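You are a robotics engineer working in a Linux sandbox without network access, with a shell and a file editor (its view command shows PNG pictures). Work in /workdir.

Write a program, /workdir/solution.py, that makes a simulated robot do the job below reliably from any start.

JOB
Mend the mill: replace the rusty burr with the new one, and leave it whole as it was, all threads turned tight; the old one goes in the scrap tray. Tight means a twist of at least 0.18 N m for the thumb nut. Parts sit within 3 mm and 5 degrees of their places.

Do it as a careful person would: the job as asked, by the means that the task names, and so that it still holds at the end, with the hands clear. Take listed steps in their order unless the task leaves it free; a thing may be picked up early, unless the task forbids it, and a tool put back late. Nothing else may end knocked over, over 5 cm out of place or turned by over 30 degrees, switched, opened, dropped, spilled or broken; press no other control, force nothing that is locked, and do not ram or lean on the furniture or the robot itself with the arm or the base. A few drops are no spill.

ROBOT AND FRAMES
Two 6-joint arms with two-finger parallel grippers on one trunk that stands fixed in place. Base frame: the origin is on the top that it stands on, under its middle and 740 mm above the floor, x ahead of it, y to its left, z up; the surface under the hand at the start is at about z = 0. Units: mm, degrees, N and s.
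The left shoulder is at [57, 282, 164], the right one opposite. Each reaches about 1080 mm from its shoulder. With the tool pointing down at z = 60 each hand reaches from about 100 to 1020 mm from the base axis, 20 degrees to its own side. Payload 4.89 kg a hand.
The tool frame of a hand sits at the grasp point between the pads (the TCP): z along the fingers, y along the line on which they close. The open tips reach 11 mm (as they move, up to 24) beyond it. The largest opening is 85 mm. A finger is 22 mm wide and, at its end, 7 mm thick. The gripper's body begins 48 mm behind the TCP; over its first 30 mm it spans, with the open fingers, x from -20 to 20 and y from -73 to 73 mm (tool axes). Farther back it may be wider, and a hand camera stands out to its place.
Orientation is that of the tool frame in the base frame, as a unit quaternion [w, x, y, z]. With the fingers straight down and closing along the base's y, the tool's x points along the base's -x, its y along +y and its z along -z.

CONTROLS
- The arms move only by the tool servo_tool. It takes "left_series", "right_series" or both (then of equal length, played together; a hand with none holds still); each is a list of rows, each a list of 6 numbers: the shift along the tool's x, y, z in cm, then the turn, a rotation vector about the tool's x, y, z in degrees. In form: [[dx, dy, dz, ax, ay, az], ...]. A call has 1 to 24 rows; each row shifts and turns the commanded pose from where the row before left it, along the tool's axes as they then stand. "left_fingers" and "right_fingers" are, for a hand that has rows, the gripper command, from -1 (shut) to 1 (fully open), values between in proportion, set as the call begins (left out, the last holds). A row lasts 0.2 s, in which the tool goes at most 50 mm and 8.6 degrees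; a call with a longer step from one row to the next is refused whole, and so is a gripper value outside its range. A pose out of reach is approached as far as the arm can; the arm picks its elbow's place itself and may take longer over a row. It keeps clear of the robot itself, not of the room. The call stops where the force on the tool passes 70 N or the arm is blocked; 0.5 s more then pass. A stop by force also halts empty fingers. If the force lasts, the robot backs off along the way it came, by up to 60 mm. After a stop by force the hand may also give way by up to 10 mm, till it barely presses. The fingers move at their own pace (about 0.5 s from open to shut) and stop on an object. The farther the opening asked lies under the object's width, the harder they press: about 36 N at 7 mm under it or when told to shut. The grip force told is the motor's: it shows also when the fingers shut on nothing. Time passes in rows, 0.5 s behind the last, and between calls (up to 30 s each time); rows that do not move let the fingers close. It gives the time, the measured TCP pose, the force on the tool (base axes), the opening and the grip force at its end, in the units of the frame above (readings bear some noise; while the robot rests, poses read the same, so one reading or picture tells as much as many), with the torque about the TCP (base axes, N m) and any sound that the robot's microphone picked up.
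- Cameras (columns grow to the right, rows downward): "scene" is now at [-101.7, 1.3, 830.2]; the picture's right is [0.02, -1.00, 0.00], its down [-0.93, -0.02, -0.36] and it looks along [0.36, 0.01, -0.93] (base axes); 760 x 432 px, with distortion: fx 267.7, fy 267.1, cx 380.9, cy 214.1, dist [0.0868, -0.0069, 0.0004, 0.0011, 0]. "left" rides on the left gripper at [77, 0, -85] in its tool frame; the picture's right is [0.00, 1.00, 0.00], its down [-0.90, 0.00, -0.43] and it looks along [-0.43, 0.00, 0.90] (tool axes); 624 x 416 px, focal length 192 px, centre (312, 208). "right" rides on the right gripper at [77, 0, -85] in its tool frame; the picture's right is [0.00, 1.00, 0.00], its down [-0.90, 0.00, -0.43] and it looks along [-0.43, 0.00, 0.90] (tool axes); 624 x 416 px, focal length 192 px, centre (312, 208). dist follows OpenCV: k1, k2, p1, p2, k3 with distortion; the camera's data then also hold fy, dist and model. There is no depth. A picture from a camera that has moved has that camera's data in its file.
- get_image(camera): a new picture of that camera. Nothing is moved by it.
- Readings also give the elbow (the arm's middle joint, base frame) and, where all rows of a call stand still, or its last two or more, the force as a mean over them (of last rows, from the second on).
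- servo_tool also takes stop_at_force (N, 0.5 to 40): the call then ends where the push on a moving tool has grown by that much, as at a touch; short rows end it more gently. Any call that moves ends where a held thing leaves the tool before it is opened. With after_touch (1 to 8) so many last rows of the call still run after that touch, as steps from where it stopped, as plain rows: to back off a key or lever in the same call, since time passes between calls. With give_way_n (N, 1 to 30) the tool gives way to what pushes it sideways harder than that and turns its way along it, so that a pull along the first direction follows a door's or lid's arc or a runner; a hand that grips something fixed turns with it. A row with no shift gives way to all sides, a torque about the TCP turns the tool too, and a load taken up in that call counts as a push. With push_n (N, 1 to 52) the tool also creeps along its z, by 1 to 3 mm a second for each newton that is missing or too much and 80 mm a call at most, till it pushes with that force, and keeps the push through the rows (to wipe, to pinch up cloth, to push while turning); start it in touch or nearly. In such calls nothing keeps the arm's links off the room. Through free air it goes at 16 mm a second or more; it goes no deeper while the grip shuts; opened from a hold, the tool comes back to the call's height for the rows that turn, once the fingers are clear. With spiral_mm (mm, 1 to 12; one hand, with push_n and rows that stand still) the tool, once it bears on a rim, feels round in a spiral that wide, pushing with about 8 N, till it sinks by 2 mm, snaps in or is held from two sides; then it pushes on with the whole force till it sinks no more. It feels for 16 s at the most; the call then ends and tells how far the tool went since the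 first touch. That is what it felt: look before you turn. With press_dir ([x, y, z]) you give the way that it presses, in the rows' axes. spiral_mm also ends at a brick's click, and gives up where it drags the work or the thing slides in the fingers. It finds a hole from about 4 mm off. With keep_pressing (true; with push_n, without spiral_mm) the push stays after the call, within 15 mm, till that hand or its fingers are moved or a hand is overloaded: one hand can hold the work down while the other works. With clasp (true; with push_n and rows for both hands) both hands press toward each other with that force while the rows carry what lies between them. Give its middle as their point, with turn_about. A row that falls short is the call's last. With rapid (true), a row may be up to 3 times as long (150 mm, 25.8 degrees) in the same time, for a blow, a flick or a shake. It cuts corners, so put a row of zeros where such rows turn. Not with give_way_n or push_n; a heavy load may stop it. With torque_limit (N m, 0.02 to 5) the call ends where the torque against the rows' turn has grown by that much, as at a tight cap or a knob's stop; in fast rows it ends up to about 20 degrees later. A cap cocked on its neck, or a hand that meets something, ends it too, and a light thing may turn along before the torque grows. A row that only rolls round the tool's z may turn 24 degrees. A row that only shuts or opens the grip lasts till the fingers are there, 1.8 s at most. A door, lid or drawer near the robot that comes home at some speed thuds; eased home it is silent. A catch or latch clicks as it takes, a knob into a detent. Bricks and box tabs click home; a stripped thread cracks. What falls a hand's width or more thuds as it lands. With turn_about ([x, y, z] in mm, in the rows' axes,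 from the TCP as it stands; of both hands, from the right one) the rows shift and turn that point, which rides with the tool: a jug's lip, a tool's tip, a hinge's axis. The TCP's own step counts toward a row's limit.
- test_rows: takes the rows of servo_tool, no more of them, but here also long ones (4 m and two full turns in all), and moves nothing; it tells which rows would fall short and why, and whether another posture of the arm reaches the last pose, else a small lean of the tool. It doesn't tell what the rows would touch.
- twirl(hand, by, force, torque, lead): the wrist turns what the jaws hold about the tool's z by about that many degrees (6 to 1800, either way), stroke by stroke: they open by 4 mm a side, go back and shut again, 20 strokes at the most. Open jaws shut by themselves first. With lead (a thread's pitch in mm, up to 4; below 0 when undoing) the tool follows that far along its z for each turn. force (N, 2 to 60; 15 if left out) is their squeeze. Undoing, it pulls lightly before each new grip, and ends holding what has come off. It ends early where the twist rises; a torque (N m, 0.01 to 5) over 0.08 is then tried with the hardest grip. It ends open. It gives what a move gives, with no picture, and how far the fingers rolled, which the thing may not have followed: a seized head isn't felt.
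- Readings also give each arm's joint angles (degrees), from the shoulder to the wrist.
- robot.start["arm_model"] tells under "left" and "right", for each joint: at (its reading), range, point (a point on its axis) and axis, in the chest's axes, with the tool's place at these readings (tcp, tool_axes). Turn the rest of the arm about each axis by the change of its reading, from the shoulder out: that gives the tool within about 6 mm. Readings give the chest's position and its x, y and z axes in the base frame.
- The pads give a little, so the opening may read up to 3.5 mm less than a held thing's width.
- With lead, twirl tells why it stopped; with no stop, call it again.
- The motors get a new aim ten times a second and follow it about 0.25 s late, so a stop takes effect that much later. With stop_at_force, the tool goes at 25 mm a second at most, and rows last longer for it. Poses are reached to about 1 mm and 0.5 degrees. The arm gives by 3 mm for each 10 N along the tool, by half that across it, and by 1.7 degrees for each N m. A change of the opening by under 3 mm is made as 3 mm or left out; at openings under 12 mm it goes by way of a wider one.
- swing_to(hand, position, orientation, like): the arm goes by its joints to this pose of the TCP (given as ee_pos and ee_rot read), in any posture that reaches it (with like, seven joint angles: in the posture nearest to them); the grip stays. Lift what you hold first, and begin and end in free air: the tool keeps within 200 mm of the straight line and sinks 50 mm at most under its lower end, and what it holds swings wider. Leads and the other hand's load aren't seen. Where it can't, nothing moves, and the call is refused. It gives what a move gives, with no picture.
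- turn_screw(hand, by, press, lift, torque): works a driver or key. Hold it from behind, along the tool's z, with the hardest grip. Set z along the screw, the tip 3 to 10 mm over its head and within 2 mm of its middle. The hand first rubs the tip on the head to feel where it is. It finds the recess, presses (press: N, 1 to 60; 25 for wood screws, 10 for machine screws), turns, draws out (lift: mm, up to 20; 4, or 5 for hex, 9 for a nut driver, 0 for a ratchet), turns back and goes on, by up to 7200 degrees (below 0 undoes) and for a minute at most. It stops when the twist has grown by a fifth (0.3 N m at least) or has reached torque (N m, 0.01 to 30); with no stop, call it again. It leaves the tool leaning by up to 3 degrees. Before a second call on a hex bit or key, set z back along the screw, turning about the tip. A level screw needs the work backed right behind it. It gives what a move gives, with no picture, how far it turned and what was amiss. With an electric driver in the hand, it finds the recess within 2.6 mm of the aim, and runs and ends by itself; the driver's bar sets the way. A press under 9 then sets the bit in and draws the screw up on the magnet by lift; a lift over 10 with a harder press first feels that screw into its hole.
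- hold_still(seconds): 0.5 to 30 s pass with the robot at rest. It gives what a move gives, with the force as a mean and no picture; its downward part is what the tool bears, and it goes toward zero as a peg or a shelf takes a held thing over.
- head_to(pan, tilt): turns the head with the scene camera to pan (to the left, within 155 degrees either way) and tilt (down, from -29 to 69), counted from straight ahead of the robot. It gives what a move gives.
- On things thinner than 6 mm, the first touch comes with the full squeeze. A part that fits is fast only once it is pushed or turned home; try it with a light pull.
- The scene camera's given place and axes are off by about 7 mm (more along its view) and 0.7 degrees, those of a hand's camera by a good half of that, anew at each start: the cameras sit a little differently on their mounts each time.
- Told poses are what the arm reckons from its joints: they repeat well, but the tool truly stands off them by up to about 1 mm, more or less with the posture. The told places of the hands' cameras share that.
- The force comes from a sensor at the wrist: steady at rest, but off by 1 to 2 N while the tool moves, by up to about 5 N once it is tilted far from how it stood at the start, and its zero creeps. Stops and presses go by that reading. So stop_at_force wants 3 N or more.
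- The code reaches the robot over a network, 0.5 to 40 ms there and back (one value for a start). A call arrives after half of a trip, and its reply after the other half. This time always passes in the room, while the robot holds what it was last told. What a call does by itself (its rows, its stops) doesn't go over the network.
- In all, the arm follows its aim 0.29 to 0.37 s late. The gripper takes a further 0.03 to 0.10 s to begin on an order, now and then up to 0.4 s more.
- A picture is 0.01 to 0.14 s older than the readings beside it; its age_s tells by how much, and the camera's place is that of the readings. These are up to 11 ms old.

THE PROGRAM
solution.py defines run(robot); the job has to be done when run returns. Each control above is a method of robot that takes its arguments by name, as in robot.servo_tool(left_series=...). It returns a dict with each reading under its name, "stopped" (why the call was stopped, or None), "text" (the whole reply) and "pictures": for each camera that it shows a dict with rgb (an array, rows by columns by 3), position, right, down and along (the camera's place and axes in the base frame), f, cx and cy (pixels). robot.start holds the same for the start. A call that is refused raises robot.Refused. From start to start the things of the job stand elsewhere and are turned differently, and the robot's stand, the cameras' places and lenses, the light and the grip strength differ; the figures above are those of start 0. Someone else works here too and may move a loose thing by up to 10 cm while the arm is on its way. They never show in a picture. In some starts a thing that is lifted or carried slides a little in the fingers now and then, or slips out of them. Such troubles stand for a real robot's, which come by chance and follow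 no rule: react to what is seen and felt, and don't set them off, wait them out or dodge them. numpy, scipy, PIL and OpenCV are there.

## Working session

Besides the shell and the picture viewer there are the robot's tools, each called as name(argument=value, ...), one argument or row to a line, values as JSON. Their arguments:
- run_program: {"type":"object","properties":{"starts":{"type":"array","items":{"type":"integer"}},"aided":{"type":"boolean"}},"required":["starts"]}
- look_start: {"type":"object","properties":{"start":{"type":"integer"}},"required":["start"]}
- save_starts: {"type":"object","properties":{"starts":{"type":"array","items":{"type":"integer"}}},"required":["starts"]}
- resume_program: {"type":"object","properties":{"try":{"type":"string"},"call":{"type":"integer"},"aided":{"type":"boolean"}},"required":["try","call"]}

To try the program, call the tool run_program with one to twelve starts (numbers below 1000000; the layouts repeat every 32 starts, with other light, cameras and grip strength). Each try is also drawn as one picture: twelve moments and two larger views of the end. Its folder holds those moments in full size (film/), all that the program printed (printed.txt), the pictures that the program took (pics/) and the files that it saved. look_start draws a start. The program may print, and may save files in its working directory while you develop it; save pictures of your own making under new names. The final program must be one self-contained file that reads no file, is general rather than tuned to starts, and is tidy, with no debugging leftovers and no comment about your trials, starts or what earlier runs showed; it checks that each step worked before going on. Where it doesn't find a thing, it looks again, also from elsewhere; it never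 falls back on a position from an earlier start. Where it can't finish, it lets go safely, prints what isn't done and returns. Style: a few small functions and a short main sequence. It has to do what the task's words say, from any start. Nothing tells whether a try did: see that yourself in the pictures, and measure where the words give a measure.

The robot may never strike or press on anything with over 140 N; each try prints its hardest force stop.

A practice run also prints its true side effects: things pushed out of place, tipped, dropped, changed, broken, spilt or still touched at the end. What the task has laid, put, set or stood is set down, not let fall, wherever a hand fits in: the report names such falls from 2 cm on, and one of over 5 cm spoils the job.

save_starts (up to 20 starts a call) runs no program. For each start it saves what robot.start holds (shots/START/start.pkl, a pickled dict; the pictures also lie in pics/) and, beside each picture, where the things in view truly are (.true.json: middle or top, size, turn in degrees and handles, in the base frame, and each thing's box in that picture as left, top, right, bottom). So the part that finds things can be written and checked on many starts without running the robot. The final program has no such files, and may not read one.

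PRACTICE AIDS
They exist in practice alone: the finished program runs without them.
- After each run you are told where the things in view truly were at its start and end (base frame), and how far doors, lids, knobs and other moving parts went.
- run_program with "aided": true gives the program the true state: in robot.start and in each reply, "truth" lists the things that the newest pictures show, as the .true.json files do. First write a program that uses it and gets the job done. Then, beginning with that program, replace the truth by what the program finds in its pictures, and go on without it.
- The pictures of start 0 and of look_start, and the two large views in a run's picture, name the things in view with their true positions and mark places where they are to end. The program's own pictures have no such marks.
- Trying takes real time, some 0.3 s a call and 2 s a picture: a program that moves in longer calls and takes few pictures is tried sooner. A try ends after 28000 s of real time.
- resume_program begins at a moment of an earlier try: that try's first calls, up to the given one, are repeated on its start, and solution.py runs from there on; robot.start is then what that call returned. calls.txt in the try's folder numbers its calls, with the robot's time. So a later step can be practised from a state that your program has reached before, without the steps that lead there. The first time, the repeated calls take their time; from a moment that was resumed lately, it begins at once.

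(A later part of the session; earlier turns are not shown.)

```bash
cd /workdir && ls && cat build.sh && wc -l src/* && cat src/1_geometry.py src/2_vision.py
```

```text
a1.py
build.sh
bundle.pkl
bundle.py
cal.pkl
data.py
dims.py
dump.py
e1.py
e2.py
eng.py
inhand.py
lib0.py
mont.py
pics
runs
shots
show.py
solution.py
src
start0
tail.py
tr.py
vt.py
x1.py
#!/bin/bash
cd /workdir
if [ "$1" = final ]; then cat src/[1-8]_*.py > solution.py; else cat src/[1-8]_*.py src/9_dev.py $1 > solution.py; fi
python3 -c "import ast;ast.parse(open('solution.py').read())" && wc -l solution.py
  210 src/1_geometry.py
  182 src/2_vision.py
  105 src/3_hand.py
  114 src/4_things.py
  167 src/5_bench.py
  193 src/6_handling.py
  262 src/7_job.py
   45 src/9_dev.py
 1278 total
"""Mend the mill: take it apart, swap the rusty burr for the new one, and put it together again.

The right hand does the work and finds everything with its camera, by matching models of the parts.
Poses are 4 x 4 matrices in the base frame; lengths are in mm and angles in degrees.
"""
import cv2
import numpy as np
from numpy.linalg import inv, norm
from scipy import ndimage
from scipy.spatial.transform import Rotation


# ---------------------------------------------------------------- geometry

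def frame(position=(0, 0, 0), yaw=0.0, rotation=None):
    pose = np.eye(4)
    pose[:3, :3] = Rotation.from_euler("z", yaw, degrees=True).as_matrix() if rotation is None else rotation
    pose[:3, 3] = position
    return pose


def turn(x=0.0, y=0.0, z=0.0):
    return frame(rotation=Rotation.from_rotvec([x, y, z], degrees=True).as_matrix())


def lifted(pose, height):
    return frame((0, 0, height)) @ pose


def apply(pose, points):
    return points @ pose[:3, :3].T + pose[:3, 3]


def unit(vectors):
    return vectors / np.maximum(norm(vectors, axis=-1, keepdims=True), 1e-9)


def heading(pose):
    """The turn of a pose about the vertical, from -120 to 240 as the wrist has it."""
    return (np.degrees(np.arctan2(-pose[0, 1], pose[1, 1])) + 120) % 360 - 120


def tilt(pose):
    return np.degrees(np.arccos(np.clip(pose[2, 2], -1, 1)))


def offset(start, end):
    """The shift and the rotation vector that lead from one pose to another."""
    rotation = Rotation.from_matrix(end[:3, :3] @ start[:3, :3].T)
    return np.r_[end[:3, 3] - start[:3, 3], rotation.as_rotvec(degrees=True)]


def nudged(pose, step):
    return frame(pose[:3, 3] + step[:3], rotation=(turn(*step[3:]) @ pose)[:3, :3])


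def at_height(pose, height):
    return lifted(pose, height - pose[2, 3])


def spun(pose, angle):
    return nudged(pose, (0, 0, 0, 0, 0, angle))


def downward(position, yaw):
    """The tool pointing straight down, with its camera on the side away from yaw."""
    return frame(position, yaw) @ turn(y=180)


def between(start, goal, step, angle=8.4):
    """Evenly spaced poses from one to another, by a turn about the vertical that the wrist can make."""
    swing = heading(goal) - heading(start)
    change = offset(start, spun(goal, -swing))
    count = int(max(norm(change[:3]) / step, (abs(swing) + norm(change[3:])) / angle)) + 1
    return np.array([spun(nudged(start, change * share), swing * share) for share in np.linspace(0, 1, count + 1)])


# ---------------------------------------------------------------- shapes

def circle(radius, corners=32):
    angle = np.arange(corners) * 2 * np.pi / corners
    return radius * np.c_[np.cos(angle), np.sin(angle)]


def box(half_x, half_y):
    return np.array([[1.0, 1], [-1, 1], [-1, -1], [1, -1]]) * [half_x, half_y]


def rounded(half_x, half_y, radius):
    arcs = circle(radius, 12)[np.add.outer([0, 3, 6, 9], range(4)).ravel() % 12]
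    return np.repeat(box(half_x - radius, half_y - radius), 4, axis=0) + arcs


def solid(outline, heights, colour="iron", scales=1.0, at=(0, 0)):
    """A convex body, given as rings of one outline at rising heights."""
    scales = np.broadcast_to(scales, len(heights))
    return np.array([np.c_[outline * s + at, np.full(len(outline), z)] for z, s in zip(heights, scales)]), colour


def hole(outline, height, facing=1, at=(0, 0)):
    """The rim of a hole in a level face."""
    return np.c_[outline + at, np.full(len(outline), height)], [0, 0, 40 * facing]


# Bounds on log(red / green), log(green / blue) and log brightness, each counted from the table's.
COLOURS = {
    "table": ((-0.1, -0.1, -1.2), (0.11, 0.17, 0.6)),
    "iron": ((0, -0.05, -4), (0.5, 0.5, -0.85)),
    "steel": ((0.11, 0.02, -1.3), (0.38, 0.45, 1)),
    "brass": ((0.1, 0.68, -3), (0.75, 4, 1)),
    "wood": ((0.22, 0.3, -1.1), (0.45, 0.63, 1)),
    "rust": ((0.52, 0.28, -2), (0.92, 0.8, 1)),
    "red": ((0.55, -0.1, -3), (4, 0.8, 1)),
    "blue": ((-0.7, -1, -3), (0.06, -0.18, 1)),
}


class Shape:
    """Convex solids and hole rims, sampled along their edges."""

    def __init__(self, solids, holes=(), spacing=2.5):
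        edges, self.hulls = [], []
        for rings, colour in solids:
            ahead = np.roll(rings, -1, axis=1)
            sides = unit(np.cross(ahead[:-1] - rings[:-1], rings[1:] - rings[:-1]))
            up = np.tile([0.0, 0, 1], (1, rings.shape[1], 1))
            faces = np.concatenate([-up, sides, up]) * np.r_[40, np.diff(rings[:, 0, 2]), 40][:, None, None]
            level = np.concatenate([rings, ahead, faces[:-1], faces[1:]], 2)
            rising = np.concatenate([rings[:-1], rings[1:], 20 * sides, 20 * np.roll(sides, 1, axis=1)], 2)
            rows = np.concatenate([level, rising]).reshape(-1, 12)
            edges.append(np.c_[rows, np.tile([*rings.mean((0, 1)), list(COLOURS).index(colour)], (len(rows), 1))])
            normals = np.vstack([sides.reshape(-1, 3), [[0, 0, -1], [0, 0, 1]]])
            self.hulls.append((normals, (rings.reshape(-1, 3) @ normals.T).max(0)))
        for ring, facing in holes:
            edges.append(np.c_[ring, np.roll(ring, -1, axis=0), np.tile([*facing, 0, 0, 0, 0, 0, 0, -1], (len(ring), 1))])
        edges = np.vstack(edges)
        counts = np.maximum(1, np.round(norm(edges[:, 3:6] - edges[:, :3], axis=1) / spacing)).astype(int)
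        share = np.concatenate([(np.arange(n) + 0.5) / n for n in counts])[:, None]
        start, end, self.left, self.right, core, colour = np.hsplit(np.repeat(edges, counts, axis=0), [3, 6, 9, 12, 15])
        self.points, self.tangents = start + share * (end - start), unit(end - start)
        self.inner, self.colour = 0.75 * self.points + 0.25 * core, colour[:, 0].astype(int)
        self.sharp = (unit(self.left) * unit(self.right)).sum(1) < 0.5
        self.middle = (self.points.min(0) + self.points.max(0)) / 2
        self.radius = norm(self.points - self.middle, axis=1).max()
        self.sparse = self.points[np.unique(self.points // 10, axis=0, return_index=True)[1]]

    def distance(self, points):
        """How far points lie outside the shape, at least."""
        distance = norm(points - self.middle, axis=-1) - self.radius
        near = distance < 80
        distance[near] = np.min([(points[near] @ normals.T - offsets).max(-1) for normals, offsets in self.hulls], axis=0)
        return distance

    def lowest(self, pose):
        return (self.points @ pose[2, :3]).min() + pose[2, 3]

    def hides(self, eye, points, margin):
        """Which points cannot be seen from the eye."""
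        near = norm(np.cross(unit(points - eye), self.middle - eye), axis=1) < self.radius + 2
        hidden, rays = np.zeros(len(points), bool), points[near] - eye
        for normals, offsets in self.hulls:
            rate = rays @ normals.T + 1e-9
            meet = (offsets + margin - normals @ eye) / rate
            hidden[near] |= np.where(rate < 0, meet, 0).max(1, initial=0) < np.where(rate > 0, meet, 1).min(1, initial=1)
        return hidden

    def seen_edges(self, eye):
        """The samples on the silhouette, and on creases between faces that both show wide enough."""
        sight = (eye - self.points) / ((eye - self.points) ** 2).sum(1, keepdims=True)
        left, right = (self.left * sight).sum(1), (self.right * sight).sum(1)
        index = np.flatnonzero(((left > 0) != (right > 0)) | (self.sharp & (np.minimum(left, right) > 0.02)))
        return index[~self.hides(eye, self.points[index], -0.2)]


def burr_shape(colour):
    return Shape([solid(rounded(23, 23, 7.1), (0, 22), colour)], [hole(circle(17.4, 40), 22), hole(circle(14), 0, -1)])


def finger_reach(opening):
    """How far the finger tips lie beyond the TCP."""
    return np.sqrt(57.15 ** 2 - (opening / 2 - 4.93) ** 2) - 32.5


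def gripper_shape(opening):
    tip, solids = finger_reach(opening), [solid(box(20, 73), (-120, -48))]
    for side in (1, -1):
        solids.append(solid(box(11.2, 4), (tip - 40, tip), at=(0, side * (opening / 2 + 4))))
        solids.append(solid(box(15, 24), (-60, tip - 38), at=(0, side * (opening / 2 + 23))))
    return Shape(solids, spacing=6)


HALF_FLANGE = np.array([[14.9, -28.3], [72, -12.3], [78, -7.3], [78, 7.3], [72, 12.3], [14.9, 28.3]])
BODY = Shape([solid(rounded(95, 60, 11), (0, 9.4)), solid(box(82, 47.7), (9.4, 61.5)),
              solid(rounded(85.5, 50.6, 4), (61.5, 77.7)), solid(rounded(83.4, 49, 6.9), (77.7, 84))]
             + [solid(circle(9, 12), (84, 100), at=(x, 0)) for x in (66, -66)]
             + [solid(circle(3, 8), (100, 115), "steel", at=(x, 0)) for x in (66, -66)], spacing=4)
SHAFT = Shape([solid(circle(6.1, 16), (100, 150.7), "steel"), solid(circle(5.3, 6), (150.7, 162), "steel")], spacing=1.2)
HOPPER = Shape([solid(np.vstack([HALF_FLANGE, -HALF_FLANGE]), (0, 3), "red"),
                solid(circle(1, 48), (3, 23.3, 42), "red", (21.8, 30.15, 30.15))],
               [hole(circle(26.4, 48), 42)] + [hole(circle(3.5, 12), z, facing, (x, 0))
                                               for x in (66, -66) for z, facing in ((3, 1), (0, -1))])
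NUT = Shape([solid(circle(8.5, 24), (0, 6.3), "brass"), solid(circle(12.1), (6.3, 20), "brass")],
            [hole(circle(3.1, 12), 20), hole(circle(3.1, 12), 0, -1)], spacing=2)
CRANK = Shape([solid(circle(12), (0, 16.3)), solid(box(42.5, 6.9), (0, 3.7), at=(42.5, 0)),
               solid(circle(1), (3.7, 16.3, 29.2, 36), "wood", (6.9, 12.1, 12.3, 6.4), (75.2, 0))])
BLOCK = Shape([solid(rounded(49.4, 37.2, 7.2), (0, 20), "wood")], spacing=4)
TRAY = Shape([solid(rounded(59.6, 49.6, 9.3), (0, 4), "blue")]
             + [solid(box(52, 1.5), (4, 28), "blue", at=(0, y)) for y in (48.1, -48.1)]
             + [solid(box(1.5, 42), (4, 28), "blue", at=(x, 0)) for x in (58.1, -58.1)], spacing=4)
POST = Shape([solid(circle(42, 12), (0, 500))], spacing=20)


# ---------------------------------------------------------------- pictures

# Expected errors of a pose (x, y, z and turns about them) when it is fitted to pictures.
FLAT = (5, 5, 0.02, 0.005, 0.005, 5)
FREE = (5, 5, 5, 5, 5, 5)
HELD = (0.2, 0.2, 3, 1, 1, 4)
DIRECTIONS = 12


def chroma(rgb):
    logs = np.log(cv2.GaussianBlur(rgb, (0, 0), 0.6) + 8)
    return np.dstack([logs[..., 0] - logs[..., 1], logs[..., 1] - logs[..., 2], logs.max(2)])


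def salience(slope, level):
    """How surely a change of colour at this brightness is an edge, from 0 to 1."""
    return slope ** 2 / (slope ** 2 + (0.1 * (level + 60)) ** 2)


class Lens:
    """What is learnt about the hand camera: the error of its mount, and the table's colour in it."""

    def __init__(self, picture):
        colours = chroma(picture["rgb"].astype(np.float32))[20:220, 150:470].reshape(-1, 3)
        lit = (colours[:, 2] > np.median(colours[:, 2])) & (colours[:, 0] < np.percentile(colours[:, 0], 60))
        self.table, self.correction = np.median(colours[lit], axis=0), np.eye(4)


class View:
    """A picture of the hand camera, with maps of its colours and edge directions."""

    def __init__(self, picture, lens, tool, opening):
        self.lens, self.tool, self.gripper = lens, tool, gripper_shape(opening)
        self.rgb = picture["rgb"].astype(np.float32)
        self.focus, self.centre = picture["f"], np.array([picture["cx"], picture["cy"]]) - 0.5
        self.size = np.array(self.rgb.shape[1::-1])
        axes = Rotation.from_matrix(np.array([picture["right"], picture["down"], picture["along"]]).T)
        self.told = frame(picture["position"], rotation=axes.as_matrix())
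        colours = chroma(self.rgb) - lens.table
        inside = [np.minimum(colours - low, high - colours) * [12, 12, 4] + 0.5 for low, high in COLOURS.values()]
        self.colours = np.clip(np.min(inside, axis=3), 0, 1).astype(np.float16)
        soft = cv2.GaussianBlur(self.rgb, (0, 0), 0.6)
        dx, dy = cv2.Sobel(soft, -1, 1, 0, scale=0.2), cv2.Sobel(soft, -1, 0, 1, scale=0.2)
        slope = np.hypot(norm(dx, axis=2), norm(dy, axis=2))
        double = np.arctan2(2 * (dx * dy).sum(2), (dx * dx - dy * dy).sum(2))
        strength = salience(slope, norm(soft, axis=2)) * (slope >= 0.6 * cv2.dilate(slope, np.ones((3, 3))))
        maps = [strength * (0.5 + 0.5 * np.cos(double - 2 * np.pi * k / DIRECTIONS)) ** 6 for k in range(DIRECTIONS)]
        self.edges = np.array([cv2.GaussianBlur(cv2.dilate(m, np.ones((2, 2))), (0, 0), 0.8) for m in maps], np.float16)

    def camera(self):
        return self.told @ self.lens.correction

    def project(self, points):
        local = apply(inv(self.camera()).astype(points.dtype), points)
        return local[..., :2] * (self.focus / np.maximum(local[..., 2:], 1.0)) + self.centre.astype(points.dtype)

    def sample(self, maps, layer, points):
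        pixels = (self.project(points) + 0.5).astype(np.int32)
        column, row = np.clip(pixels[..., 0], 0, self.size[0] - 1), np.clip(pixels[..., 1], 0, self.size[1] - 1)
        return maps.ravel().take((layer * self.size[1] + row) * self.size[0] + column).astype(np.float32)

    def colour(self, name, points):
        return self.sample(self.colours, list(COLOURS).index(name), points)

    def clear(self, points, others=()):
        """Which points lie in the picture, hidden neither by the gripper nor by other things."""
        pixels, eye = self.project(points), self.camera()[:3, 3]
        clear = ((pixels > 3) & (pixels < self.size - 4)).all(1)
        nearer = points + 2 * unit(eye - points)
        for shape, pose in [(self.gripper, self.tool), *others]:
            back = inv(pose)
            clear[clear] = ~shape.hides(apply(back, eye), apply(back, nearer[clear]), 0.7)
        return clear

    def outline(self, shape, pose, others=(), most=1000):
        """The edge samples that should show: their numbers, places, pixels and normals in the picture."""
        index = shape.seen_edges(apply(inv(pose), self.camera()[:3, 3]))
        index = index[::len(index) // most + 1]
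        index = index[self.clear(apply(pose, shape.points[index]), others)]
        points = apply(pose, shape.points[index])
        pixels = self.project(points)
        along = self.project(points + shape.tangents[index] @ pose[:3, :3].T) - pixels
        return index, points, pixels, unit(along)[:, ::-1] * [1, -1]

    def edge_offsets(self, pixels, normals, reach):
        """How far along each normal the nearest clear edge lies, and how clear it is."""
        steps = np.arange(-reach - 1.5, reach + 1.6, 0.5)
        profile = 0
        for shift in (-0.8, 0, 0.8):
            at = (pixels + shift * normals[:, ::-1] * [1, -1])[:, None] + steps[:, None] * normals[:, None]
            profile = profile + cv2.remap(self.rgb, at.astype(np.float32), None, cv2.INTER_CUBIC) / 3
        slope = norm(profile[:, 3:] - profile[:, :-3], axis=2)
        level = norm(profile[:, 3:] + profile[:, :-3], axis=2)[:, 1:-1] / 2
        before, peak, after = slope[:, :-2], slope[:, 1:-1], slope[:, 2:]
        place = steps[2:-3] + 0.25 + np.clip(0.25 * (after - before) / np.maximum(2 * peak - before - after, 1e-6), -1, 1)
        strength = np.where((peak >= before) & (peak > after), salience(peak, level), 0)
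        best = np.arange(len(pixels)), (strength * np.exp(-0.5 * (place / reach) ** 2)).argmax(1)
        return place[best], strength[best]

    def equations(self, shape, pose, others, reach):
        """Weighted edge offsets, and how they depend on a step of the thing and on one of the camera."""
        index, points, pixels, normals = self.outline(shape, pose, others)
        if not len(index):
            return np.zeros((0, 13))
        offsets, strength = self.edge_offsets(pixels, normals, reach)
        rates = np.stack([((self.project(points + step) - pixels) * normals).sum(1) / 0.01 for step in np.eye(3) * 0.01], 1)
        camera = self.camera()
        turning = [np.radians(np.cross(points - origin[:3, 3], rates)) for origin in (pose, camera)]
        rows = np.c_[rates, turning[0], -rates @ camera[:3, :3], -turning[1] @ camera[:3, :3], offsets]
        return rows * (np.sqrt(strength) / (1 + (offsets / (0.35 * reach)) ** 2))[:, None]


def fit(shape, pose, views, others=(), errors=FLAT, reaches=(3, 3, 2, 2, 1.5, 1.5, 1.5)):
    """Refines a pose so that the shape's edges lie on those of the pictures."""
    prior, stiffness = pose, 1 / np.square(errors)
    for reach in reaches:
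        rows = np.vstack([view.equations(shape, pose, others, reach) for view in views])
        rates = rows[:, :6]
        wanted = rates.T @ rows[:, 12] + stiffness * offset(pose, prior)
        pose = nudged(pose, np.linalg.solve(rates.T @ rates + np.diag(stiffness), wanted))
    return pose


def match(shape, pose, views, others=()):
    """How well edges and colours bear out a pose, from 0 to 1."""
    edges, colours = [np.zeros(4)], [np.zeros(1)]
    for view in views:
        index, _, pixels, normals = view.outline(shape, pose, others)
        if len(index):
            offsets, strength = view.edge_offsets(pixels, normals, 1.5)
            edges.append(strength * np.exp(-0.5 * (offsets / 0.6) ** 2))
            index = index[shape.colour[index] >= 0]
            colours.append(view.sample(view.colours, shape.colour[index], apply(pose, shape.inner[index])))
    return np.concatenate(edges).mean() * min(1.0, 0.3 + np.concatenate(colours).mean())


def sweep(shape, poses, views, others, reach, step, rises=0):
    """Shifts each pose over a grid, and gives the best shift of each, the likeliest first. Coarse grids go by colour alone."""
    line = np.arange(-(reach // step), reach // step + 1) * step
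    shifts = np.stack(np.meshgrid(line, line, rises), -1).reshape(-1, 1, 3).astype(np.float32)
    found = []
    for pose in poses:
        edges, colours = [np.zeros((len(shifts), 4))], [np.zeros((len(shifts), 1))]
        for view in views:
            index, points, _, normals = view.outline(shape, pose, others, 90)
            if step <= 3:
                direction = np.round(np.arctan2(normals[:, 1], normals[:, 0]) / np.pi * DIRECTIONS).astype(int) % DIRECTIONS
                edges.append(view.sample(view.edges, direction, points.astype(np.float32) + shifts))
            index = index[shape.colour[index] >= 0][::3 if step <= 3 else 1]
            inner = apply(pose, shape.inner[index]).astype(np.float32)
            colours.append(view.sample(view.colours, shape.colour[index], inner + shifts))
        scores = np.hstack(colours).mean(1)
        if step <= 3:
            scores = np.hstack(edges).mean(1) * np.minimum(1, 0.3 + scores)
        scores *= shape.lowest(pose) + shifts[:, 0, 2] > -step - 1
        found.append((scores.max(), frame(shifts[scores.argmax(), 0]) @ pose))
    return [pose for _, pose in sorted(found, key=lambda item: -item[0])]


def best_fit(shape, poses, views, others=(), errors=FLAT):
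    fitted = [fit(shape, pose, views, others, errors) for pose in poses]
    return max(((match(shape, pose, views, others), pose) for pose in fitted), key=lambda item: item[0])


def calibrate(lens, shapes, views, poses):
    """Finds the error of the camera's mount from views of one assembly, each with its apparent pose."""
    lateral = np.vstack([np.c_[np.eye(2), -view.camera()[:2, :3] @ inv(view.told)[:3, :3] @ view.tool[:3, :2]] for view in views])
    solution = np.linalg.lstsq(lateral, np.concatenate([pose[:2, 3] for pose in poses]), rcond=None)[0]
    lens.correction = frame(inv(views[0].told)[:3, :3] @ views[0].tool[:3, :2] @ solution[2:])
    yaw = heading(poses[0]) + np.median([offset(poses[0], pose)[5] for pose in poses])
    pose = frame((*solution[:2], 0), yaw)
    stiffness = 1 / np.square([*FLAT, 4, 4, 4, 0.4, 0.4, 0.4])
    for reach in (5, 5, 4, 4, 3, 3, 2, 2, 1.5, 1.5, 1.5):
        placed = [(shape, pose @ seat) for shape, seat in shapes]
        rows = np.vstack([view.equations(*placed[i], placed[:i] + placed[i + 1:], reach) for view in views for i in (0, 1)])
        rates = rows[:, :12]
        wanted = rates.T @ rows[:, 12] - stiffness * np.r_[np.zeros(6), offset(np.eye(4), lens.correction)]
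        step = np.linalg.solve(rates.T @ rates + np.diag(stiffness), wanted)
        pose, lens.correction = nudged(pose, step[:6] * [1, 1, 0, 0, 0, 1]), nudged(lens.correction, step[6:])
    return pose
```

```bash
cd /workdir && cat src/3_hand.py src/4_things.py src/5_bench.py
```

```text
# ---------------------------------------------------------------- the hand

STILL = [[0.0] * 6]
ARM_BASE = np.array([60.0, -420.0])


class Failure(Exception):
    """The job cannot go on."""


class Mishap(Exception):
    """A step went wrong, and is worth another attempt."""


def rows_along(poses):
    steps = [offset(np.eye(4), inv(before) @ after) for before, after in zip(poses, poses[1:])]
    return [(step / [10, 10, 10, 1, 1, 1]).tolist() for step in steps]


def roll(angle):
    """Rows that turn the downward tool about the vertical."""
    count = int(abs(angle) / 23.9) + 1
    return [[0, 0, 0, 0, 0, -angle / count]] * count


def rise(height):
    return [[0, 0, -height / 10, 0, 0, 0]]


class Hand:
    """One arm. It keeps track of the commanded pose (aim), from which rows are counted."""

    def __init__(self, robot, side):
        self.robot, self.side, self.reply = robot, side, robot.start
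        self.aim, self.load = self.pose(), None

    def read(self, name):
        return np.array(self.reply[f"{self.side}_{name}"], float)

    def pose(self):
        return frame(self.read("ee_pos"), rotation=Rotation.from_quat(np.roll(self.read("ee_rot"), -1)).as_matrix())

    def play(self, rows, opening=None, **options):
        """Plays rows, and tells whether they were stopped."""
        options[f"{self.side}_series"] = np.array(rows, float).tolist()
        if opening is not None:
            options[f"{self.side}_fingers"] = opening / 42.5 - 1
        start, self.reply = self.aim[:3, 3], self.robot.servo_tool(**options)
        for row in rows:
            self.aim = self.aim @ frame(10 * np.array(row[:3])) @ turn(*row[3:])
        stopped, way = self.reply["stopped"], unit(self.aim[:3, 3] - start)
        if stopped and "row's line" in stopped:
            self.aim = frame(start + way * (way @ (self.read("ee_pos") - start)), rotation=self.aim[:3, :3])
        elif stopped or "push_n" in options or "out of reach" in self.reply["text"] or not self.is_at(self.aim):
            self.aim = self.pose()
        if self.load and self.read("width") < self.load.width - 5:
            part, self.load = self.load, None
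            part.pose = self.pose() @ part.held
            raise Mishap(f"the {part.name} slipped out of the fingers")
        return bool(stopped)

    def is_at(self, pose):
        return np.abs(offset(self.pose(), pose)).max() < 3.5

    def move(self, goal, opening=None, step=40, **options):
        rows = rows_along(between(self.aim, goal, step)) + STILL
        return any(self.play(rows[first:first + 24], opening, **options) for first in range(0, len(rows), 24))

    def grip(self, opening):
        self.play(STILL * 2, opening)
        return self.read("width")

    def reaches(self, goal):
        """Whether the arm can go to a pose from above."""
        stops = [self.aim, at_height(self.aim, 220), at_height(goal, 220), goal]
        rows = sum((rows_along(between(start, end, 200, 30)) for start, end in zip(stops, stops[1:])), [])
        return "every row" in self.robot.test_rows(**{f"{self.side}_series": rows})["text"]


def placed_balls(poses, balls):
    """Balls (centre and radius) that ride with a pose, for each of many poses."""
    centres = balls[:, :3] @ poses[:, :3, :3].transpose(0, 2, 1) + poses[:, None, :3, 3]
    return np.dstack([centres, np.broadcast_to(balls[:, 3], centres.shape[:2])])


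def finger_balls(opening):
    tip, half = finger_reach(opening), opening / 2
    balls = [(x, half + 3.5, tip - depth, 3.5) for x in (-9, 0, 9) for depth in (3.5, 12, 21)]
    balls = np.array(balls + [(0, half + 10, tip - 34, 10), (0, half + 17, tip - 50, 15), (0, half + 11, -62, 20)])
    return np.vstack([balls, balls * [1, -1, 1, 1]])


def hand_balls(tools, opening):
    """The right hand with its camera and wrist as balls, for each of many tool poses."""
    body = [(0, 0, -72, 22), (0, 0, -115, 40), (0, 0, -160, 42), (0, 0, -200, 45), (45, 0, -115, 20), (77, 0, -95, 26)]
    wrist = tools[:, :3, 3] - 242 * tools[:, :3, 2]
    outward = wrist[:, :2] - ARM_BASE
    plane = np.arctan2(outward[:, 1], outward[:, 0]) - np.arcsin(134 / np.maximum(norm(outward, axis=1), 135))
    across = np.c_[-np.sin(plane), np.cos(plane), 0 * plane]
    housing = wrist + 100 * unit(np.cross(across, tools[:, :3, 2]))
    joints = np.stack([wrist, housing, housing - 64 * across, housing - 127 * across], 1)
    joints = np.dstack([joints, np.full(joints.shape[:2], 52)])
    return np.hstack([placed_balls(tools, np.vstack([finger_balls(opening), body])), joints])


# ---------------------------------------------------------------- things and space

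class Thing:
    """Something on the table. Its colour gathers round its waist, and it looks the same after a turn by period."""

    def __init__(self, name, shape, colour, waist, size, period):
        self.name, self.shape, self.colour, self.period = name, shape, colour, period
        self.waist, self.size = np.array(waist, float), size
        self.pose, self.mounted = None, False


class Part(Thing):
    """A loose part of the mill.

    seat: its pose on the mill; entry: how far above that it begins to engage; force: the push that seats it.
    grip: the TCP's height above its foot, the opening to approach with, and its width in the fingers.
    yaws: the turns of the hand against it with which it can be fitted; flips: those with which it can be tipped over.
    """

    def __init__(self, looks, seat, entry, force, grip, yaws, flips):
        super().__init__(*looks)
        self.seat, self.entry, self.force, self.yaws, self.flips = seat, entry, force, yaws, flips
        self.grip_height, self.opening, self.width = grip
        self.held = None


def new_burr(name, colour):
    looks = name, burr_shape(colour), colour, (0, 0, 11), 40, 90
    return Part(looks, frame((0, 0, 78)), 12, 6, (37, 64, 46.1), range(0, 360, 90), range(0, 360, 90))


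def new_nut(x):
    looks = "thumb nut", NUT, "brass", (0, 0, 13), 22, 0
    return Part(looks, frame((x, 0, 104)), 9, 5, (29, 42, 25.6), range(0, 360, 30), range(0, 360, 15))


def new_hopper():
    looks = "hopper", HOPPER, "red", (0, 0, 32), 50, 180
    return Part(looks, frame((0, 0, 100)), 22, 6, (38.3, 78, 60.1), (0, 180, 25, -25, 155, 205), (90, 270))


def new_crank():
    looks = "crank", CRANK, "wood", (75.2, 0, 23), 24, 360
    return Part(looks, frame((0, 0, 147.4)), 19, 12, (25.6, 42, 23.2), (0, 25, -25, 50, -50), (90, 270))


CELL = 8
GRID = np.mgrid[0:560:CELL, -440:520:CELL, CELL / 2:290:CELL].transpose(1, 2, 3, 0)


class Space:
    """How far it is to the things that have no model. All counts as filled until a picture shows it empty."""

    def __init__(self):
        self.empty, self.field = np.zeros(GRID.shape[:3], bool), None

    def carve(self, views, known):
        for shape, pose in known:
            self.empty[~self.empty] = shape.distance(apply(inv(pose), GRID[~self.empty])) < CELL
        for view in views:
            points, eye = GRID[~self.empty], view.camera()[:3, 3]
            ground = eye + (points - eye) * eye[2] / np.maximum(eye[2] - points[:, 2:], 1)
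            explained = (view.colour("table", points) > 0.5) | ~view.clear(ground, known)
            self.empty[~self.empty] = explained & view.clear(points, known) & (points[:, 2] < eye[2])
        filled = np.logical_and.accumulate(~self.empty, axis=2)
        filled &= ndimage.binary_opening(filled[..., 0], np.ones((2, 2)))[..., None]
        outside, inside = ndimage.distance_transform_edt(~filled), ndimage.distance_transform_edt(filled)
        self.field = CELL * np.where(filled, 0.5 - inside, outside - 0.5)

    def distance(self, points):
        return ndimage.map_coordinates(self.field, np.moveaxis((points - GRID[0, 0, 0]) / CELL, -1, 0), order=1, mode="nearest")


def colour_peaks(thing, points, views, others, weight):
    """The places of a grid at which the pictures agree best on the thing's colour, the likeliest first."""
    flat, total, count = points.reshape(-1, 3), 0, 0.5
    for view in views:
        seen = view.clear(flat, others)
        total, count = total + seen * view.colour(thing.colour, flat), count + seen
    share = ((total / count) ** 2).reshape(points.shape[:-1])
    share = weight * ndimage.gaussian_filter(share * (weight > 0), thing.size / CELL / 3, mode="constant")
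    peaks = (share == ndimage.maximum_filter(share, 2 * thing.size // CELL + 1)) & (share > 0.05 * share.max())
    return points[peaks][np.argsort(-share[peaks])]


def fit_standing(thing, place, views, others):
    """The best pose of a thing that stands upright with its foot near a place."""
    poses = [frame(place, yaw) for yaw in range(0, thing.period, 6)]
    return best_fit(thing.shape, sweep(thing.shape, poses, views, others, 36, 3)[:4], views, others)


def on_table(part, pose):
    return lifted(pose, -part.shape.lowest(pose))


def fit_lying(part, place, views, others):
    """The best pose of a part that lies any way up near a place."""
    shape, starts = part.shape, []
    for side in (0, 90, 180, 270) if part.period == 360 else (0, 90, 180):
        yaws = range(0, 360 if side % 180 else max(part.period, 1), 10)
        poses = [frame(place, yaw) @ turn(x=side) @ frame(-part.waist) for yaw in yaws]
        poses = sweep(shape, poses, views, others, 1.1 * part.size, part.size / 12 + 2, range(-28, 37, 4))
        poses += [on_table(part, pose) for pose in poses if shape.lowest(pose) < 12]
        starts += sweep(shape, poses, views, others, 6, 1.5, (-6, -4, -2, 0, 2, 4))[:3]
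    for _ in range(2):
        score, pose = best_fit(shape, starts, views, others, FREE)
        starts = [pose] + [nudged(pose, step) for step in np.vstack([np.eye(6), -np.eye(6)]) * [2, 2, 3, 6, 6, 4]]
    if abs(shape.lowest(pose)) < 3:
        square = abs(tilt(pose) - 90) > 85
        rest = frame(pose[:3, 3], heading(pose)) @ turn(y=180 * (tilt(pose) > 90)) if square else pose
        return best_fit(shape, [on_table(part, rest)], views, others)
    return score, pose


# ---------------------------------------------------------------- seeing and moving about

SURE = 0.3
STATIONS = [downward((240, 60, 340), 0), downward((330, -170, 300), 0), downward((220, 200, 300), 180),
            downward((240, -100, 340), 120), downward((200, 160, 340), 60)]


class Bench:
    """The right hand, and all that is known of the things on the table."""

    def __init__(self, robot):
        self.robot, self.hand = robot, Hand(robot, "right")
        self.lens, self.space = None, Space()
        self.mill = Thing("mill", BODY, "iron", (0, 0, 60), 90, 180)
        self.shaft = Thing("shaft", SHAFT, "steel", (0, 0, 156), 10, 60)
        self.tray = Thing("scrap tray", TRAY, "blue", (0, 0, 12), 80, 180)
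        self.block = Thing("block", BLOCK, "wood", (0, 0, 20), 60, 180)
        self.crank, self.hopper, self.nuts = new_crank(), new_hopper(), [new_nut(66), new_nut(-66)]
        self.rusty, self.new = new_burr("rusty burr", "rust"), new_burr("new burr", "steel")
        self.things = [self.mill, self.shaft, self.tray, self.block, self.crank, self.hopper, *self.nuts, self.rusty, self.new]

    def others(self, *skipped):
        known = [thing for thing in self.things if thing.pose is not None and thing not in skipped]
        return [(POST, np.eye(4))] + [(thing.shape, thing.pose) for thing in known]

    def look(self):
        picture = self.robot.get_image(camera="right")["pictures"]["right"]
        self.lens = self.lens or Lens(picture)
        if self.hand.load:
            self.hand.load.pose = self.hand.pose() @ self.hand.load.held
        return View(picture, self.lens, self.hand.pose(), float(self.hand.read("width")))

    def crowding(self, balls, margin, *skipped):
        """For each set of balls, by how much they come nearer than the margin to the table and the things on it."""
        centres, radii = balls[..., :3], balls[..., 3]
        gaps = np.min([shape.distance(apply(inv(pose), centres)) for shape, pose in self.others(*skipped)], axis=0)
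        cramped = np.maximum(margin + radii - gaps, 0) + 0.3 * np.maximum(margin + radii - self.space.distance(centres), 0)
        return cramped.sum(-1) + 20 * np.maximum(0.5 + radii - centres[..., 2], 0).sum(-1)

    def moving_balls(self, tools, opening):
        """The hand and its load as balls."""
        balls, part = hand_balls(tools, opening), self.hand.load
        if part:
            points = apply(part.held, part.shape.sparse)
            balls = np.hstack([balls, placed_balls(tools, np.c_[points, np.full(len(points), -0.6)])])
        return balls

    def clear_level(self, tools, lowest):
        """The lowest height at which the hand and its load pass freely through these poses."""
        levels, costs = lowest + np.arange(0, max(300 - lowest, 1), 10), []
        for level in levels:
            balls = self.moving_balls(np.array([at_height(tool, level) for tool in tools]), self.hand.read("width"))
            low = np.maximum(14 + balls[..., 3] - balls[..., 2], 0).sum()
            costs.append(self.crowding(balls, 14, self.hand.load).sum() + low)
            if costs[-1] < 1:
                break
        return levels[np.argmin(costs + 0.2 * levels[:len(costs)])]

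    def travel(self, goal, opening=None):
        """Goes up, across and down to a pose, and tells whether the hand got there."""
        start = self.hand.aim
        level = self.clear_level(between(start, goal, 12), max(start[2, 3], goal[2, 3]))
        for height in (level, max(level, 240)):
            for stop in (at_height(self.hand.aim, height), at_height(goal, height)):
                if np.abs(offset(self.hand.aim, stop)).max() > 0.1:
                    self.hand.move(stop, opening if self.hand.aim[2, 3] > height - 1 else None)
            if self.hand.is_at(at_height(goal, height)):
                if height > goal[2, 3] + 0.1:
                    self.hand.move(goal, opening, 25)
                return self.hand.is_at(goal)
        return False

    def look_around(self, place, height):
        """Pictures of a place from three sides."""
        centre = np.clip(place[:2], (125, -330), (410, 420))
        centre = ARM_BASE + unit(centre - ARM_BASE) * max(norm(centre - ARM_BASE), 300)
        views = []
        for yaw in (-50, 65, 180) if heading(self.hand.aim) < 65 else (180, 65, -50):
            station = downward((*centre, 0), yaw)
            self.travel(at_height(station, self.clear_level([station], height)))
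            views.append(self.look())
        return views

    def note(self, thing, pose):
        """Takes a new pose of a thing. What is mounted on the mill goes with it."""
        if thing is self.mill:
            for rider in self.things:
                if rider.mounted:
                    rider.pose = pose @ inv(thing.pose) @ rider.pose
        thing.pose = pose

    def track(self, thing, views, reach=7):
        """Measures a thing near where it is expected, and tells whether it is there."""
        others = self.others(thing)
        turned = [spun(thing.pose, angle) for angle in ((-6, -3, 0, 3, 6) if thing.period else (0,))]
        starts = [thing.pose] + sweep(thing.shape, turned, views, others, reach, 1)[:2]
        score, pose = best_fit(thing.shape, starts, views, others)
        if score > SURE:
            self.note(thing, pose)
        return score > SURE

    def find_stack(self, stack, views):
        """Finds things that stand squarely on each other at known heights, by the colour of the first."""
        (first, height), others = stack[0], self.others()
        layer = GRID[:, :, int(height + first.waist[2]) // CELL]
        for extra in [None, *STATIONS[2:]]:
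            if extra is not None:
                self.hand.move(at_height(self.hand.aim, 340))
                self.hand.move(extra)
                views = [*views[:2], self.look()]
            best = 0, []
            for place in colour_peaks(first, layer, views, others, 1.0)[:4]:
                pose = fit_standing(first, (*place[:2], height), views, others)[1]
                placed = [(thing.shape, at_height(pose, z)) for thing, z in stack]
                fits = [best_fit(shape, [start], views, others + placed[:i] + placed[i + 1:])
                        for i, (shape, start) in enumerate(placed)]
                best = max(best, (np.mean([score for score, _ in fits]), fits), key=lambda item: item[0])
            if best[0] > 0.24:
                for (thing, _), (_, pose) in zip(stack, best[1]):
                    thing.pose = pose
                return
        raise Failure(f"the {stack[-1][0].name} was not found")

    def find_moved(self, thing):
        """Looks for the mill or the tray round the place where it stood."""
        last = thing.pose
        others = self.others(thing, *(rider for rider in self.things if rider.mounted))
        for height in (240, 300):
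            views = self.look_around(last[:3, 3], height)
            places = last[:3, 3] + np.mgrid[-72:73:72, -72:73:72, 0:1].reshape(3, -1).T
            score, pose = max((fit_standing(thing, place, views, others) for place in places), key=lambda item: item[0])
            if score > SURE:
                return self.note(thing, nearest_alike(pose, last, thing.period))
        raise Failure(f"the {thing.name} was not found")

    def find_loose(self, part):
        """Looks for a part that fell or was moved, first round the place where it was last known."""
        last, others, tried = part.pose, self.others(part), []
        part.pose, part.mounted = None, False
        self.travel(at_height(self.hand.aim, max(self.hand.aim[2, 3], 200)))
        self.hand.grip(85)
        points = GRID[:, :, :24]
        weight = (self.space.distance(points) > -16) / (1 + (norm(points[..., :2] - last[:2, 3], axis=-1) / 200) ** 2)
        for shape, pose in others:
            weight *= shape.distance(apply(inv(pose), points)) > 2
        for station in [last, *STATIONS[:3]]:
            views = self.look_around(station[:3, 3], 220)
            for place in colour_peaks(part, points, views, others, weight)[:3]:
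                if any(norm(place - other) < 12 for other in tried):
                    continue
                tried.append(place)
                close = self.look_around(place, place[2] + 80)
                near = weight * (norm(points - place, axis=-1) < 40)
                place = [*colour_peaks(part, points, close, others, near), place][0]
                score, pose = fit_lying(part, place, close, others)
                if score > SURE:
                    part.pose = nearest_alike(pose, last, part.period)
                    return
        raise Failure(f"the {part.name} was not found")


def nearest_alike(pose, wanted, period):
    """Of the poses in which a thing looks the same, the one that is turned least from the wanted."""
    alike = [pose @ turn(z=angle) for angle in range(0, 360, period or 5)]
    return max(alike, key=lambda other: (other[:3, :3] * wanted[:3, :3]).sum())
```

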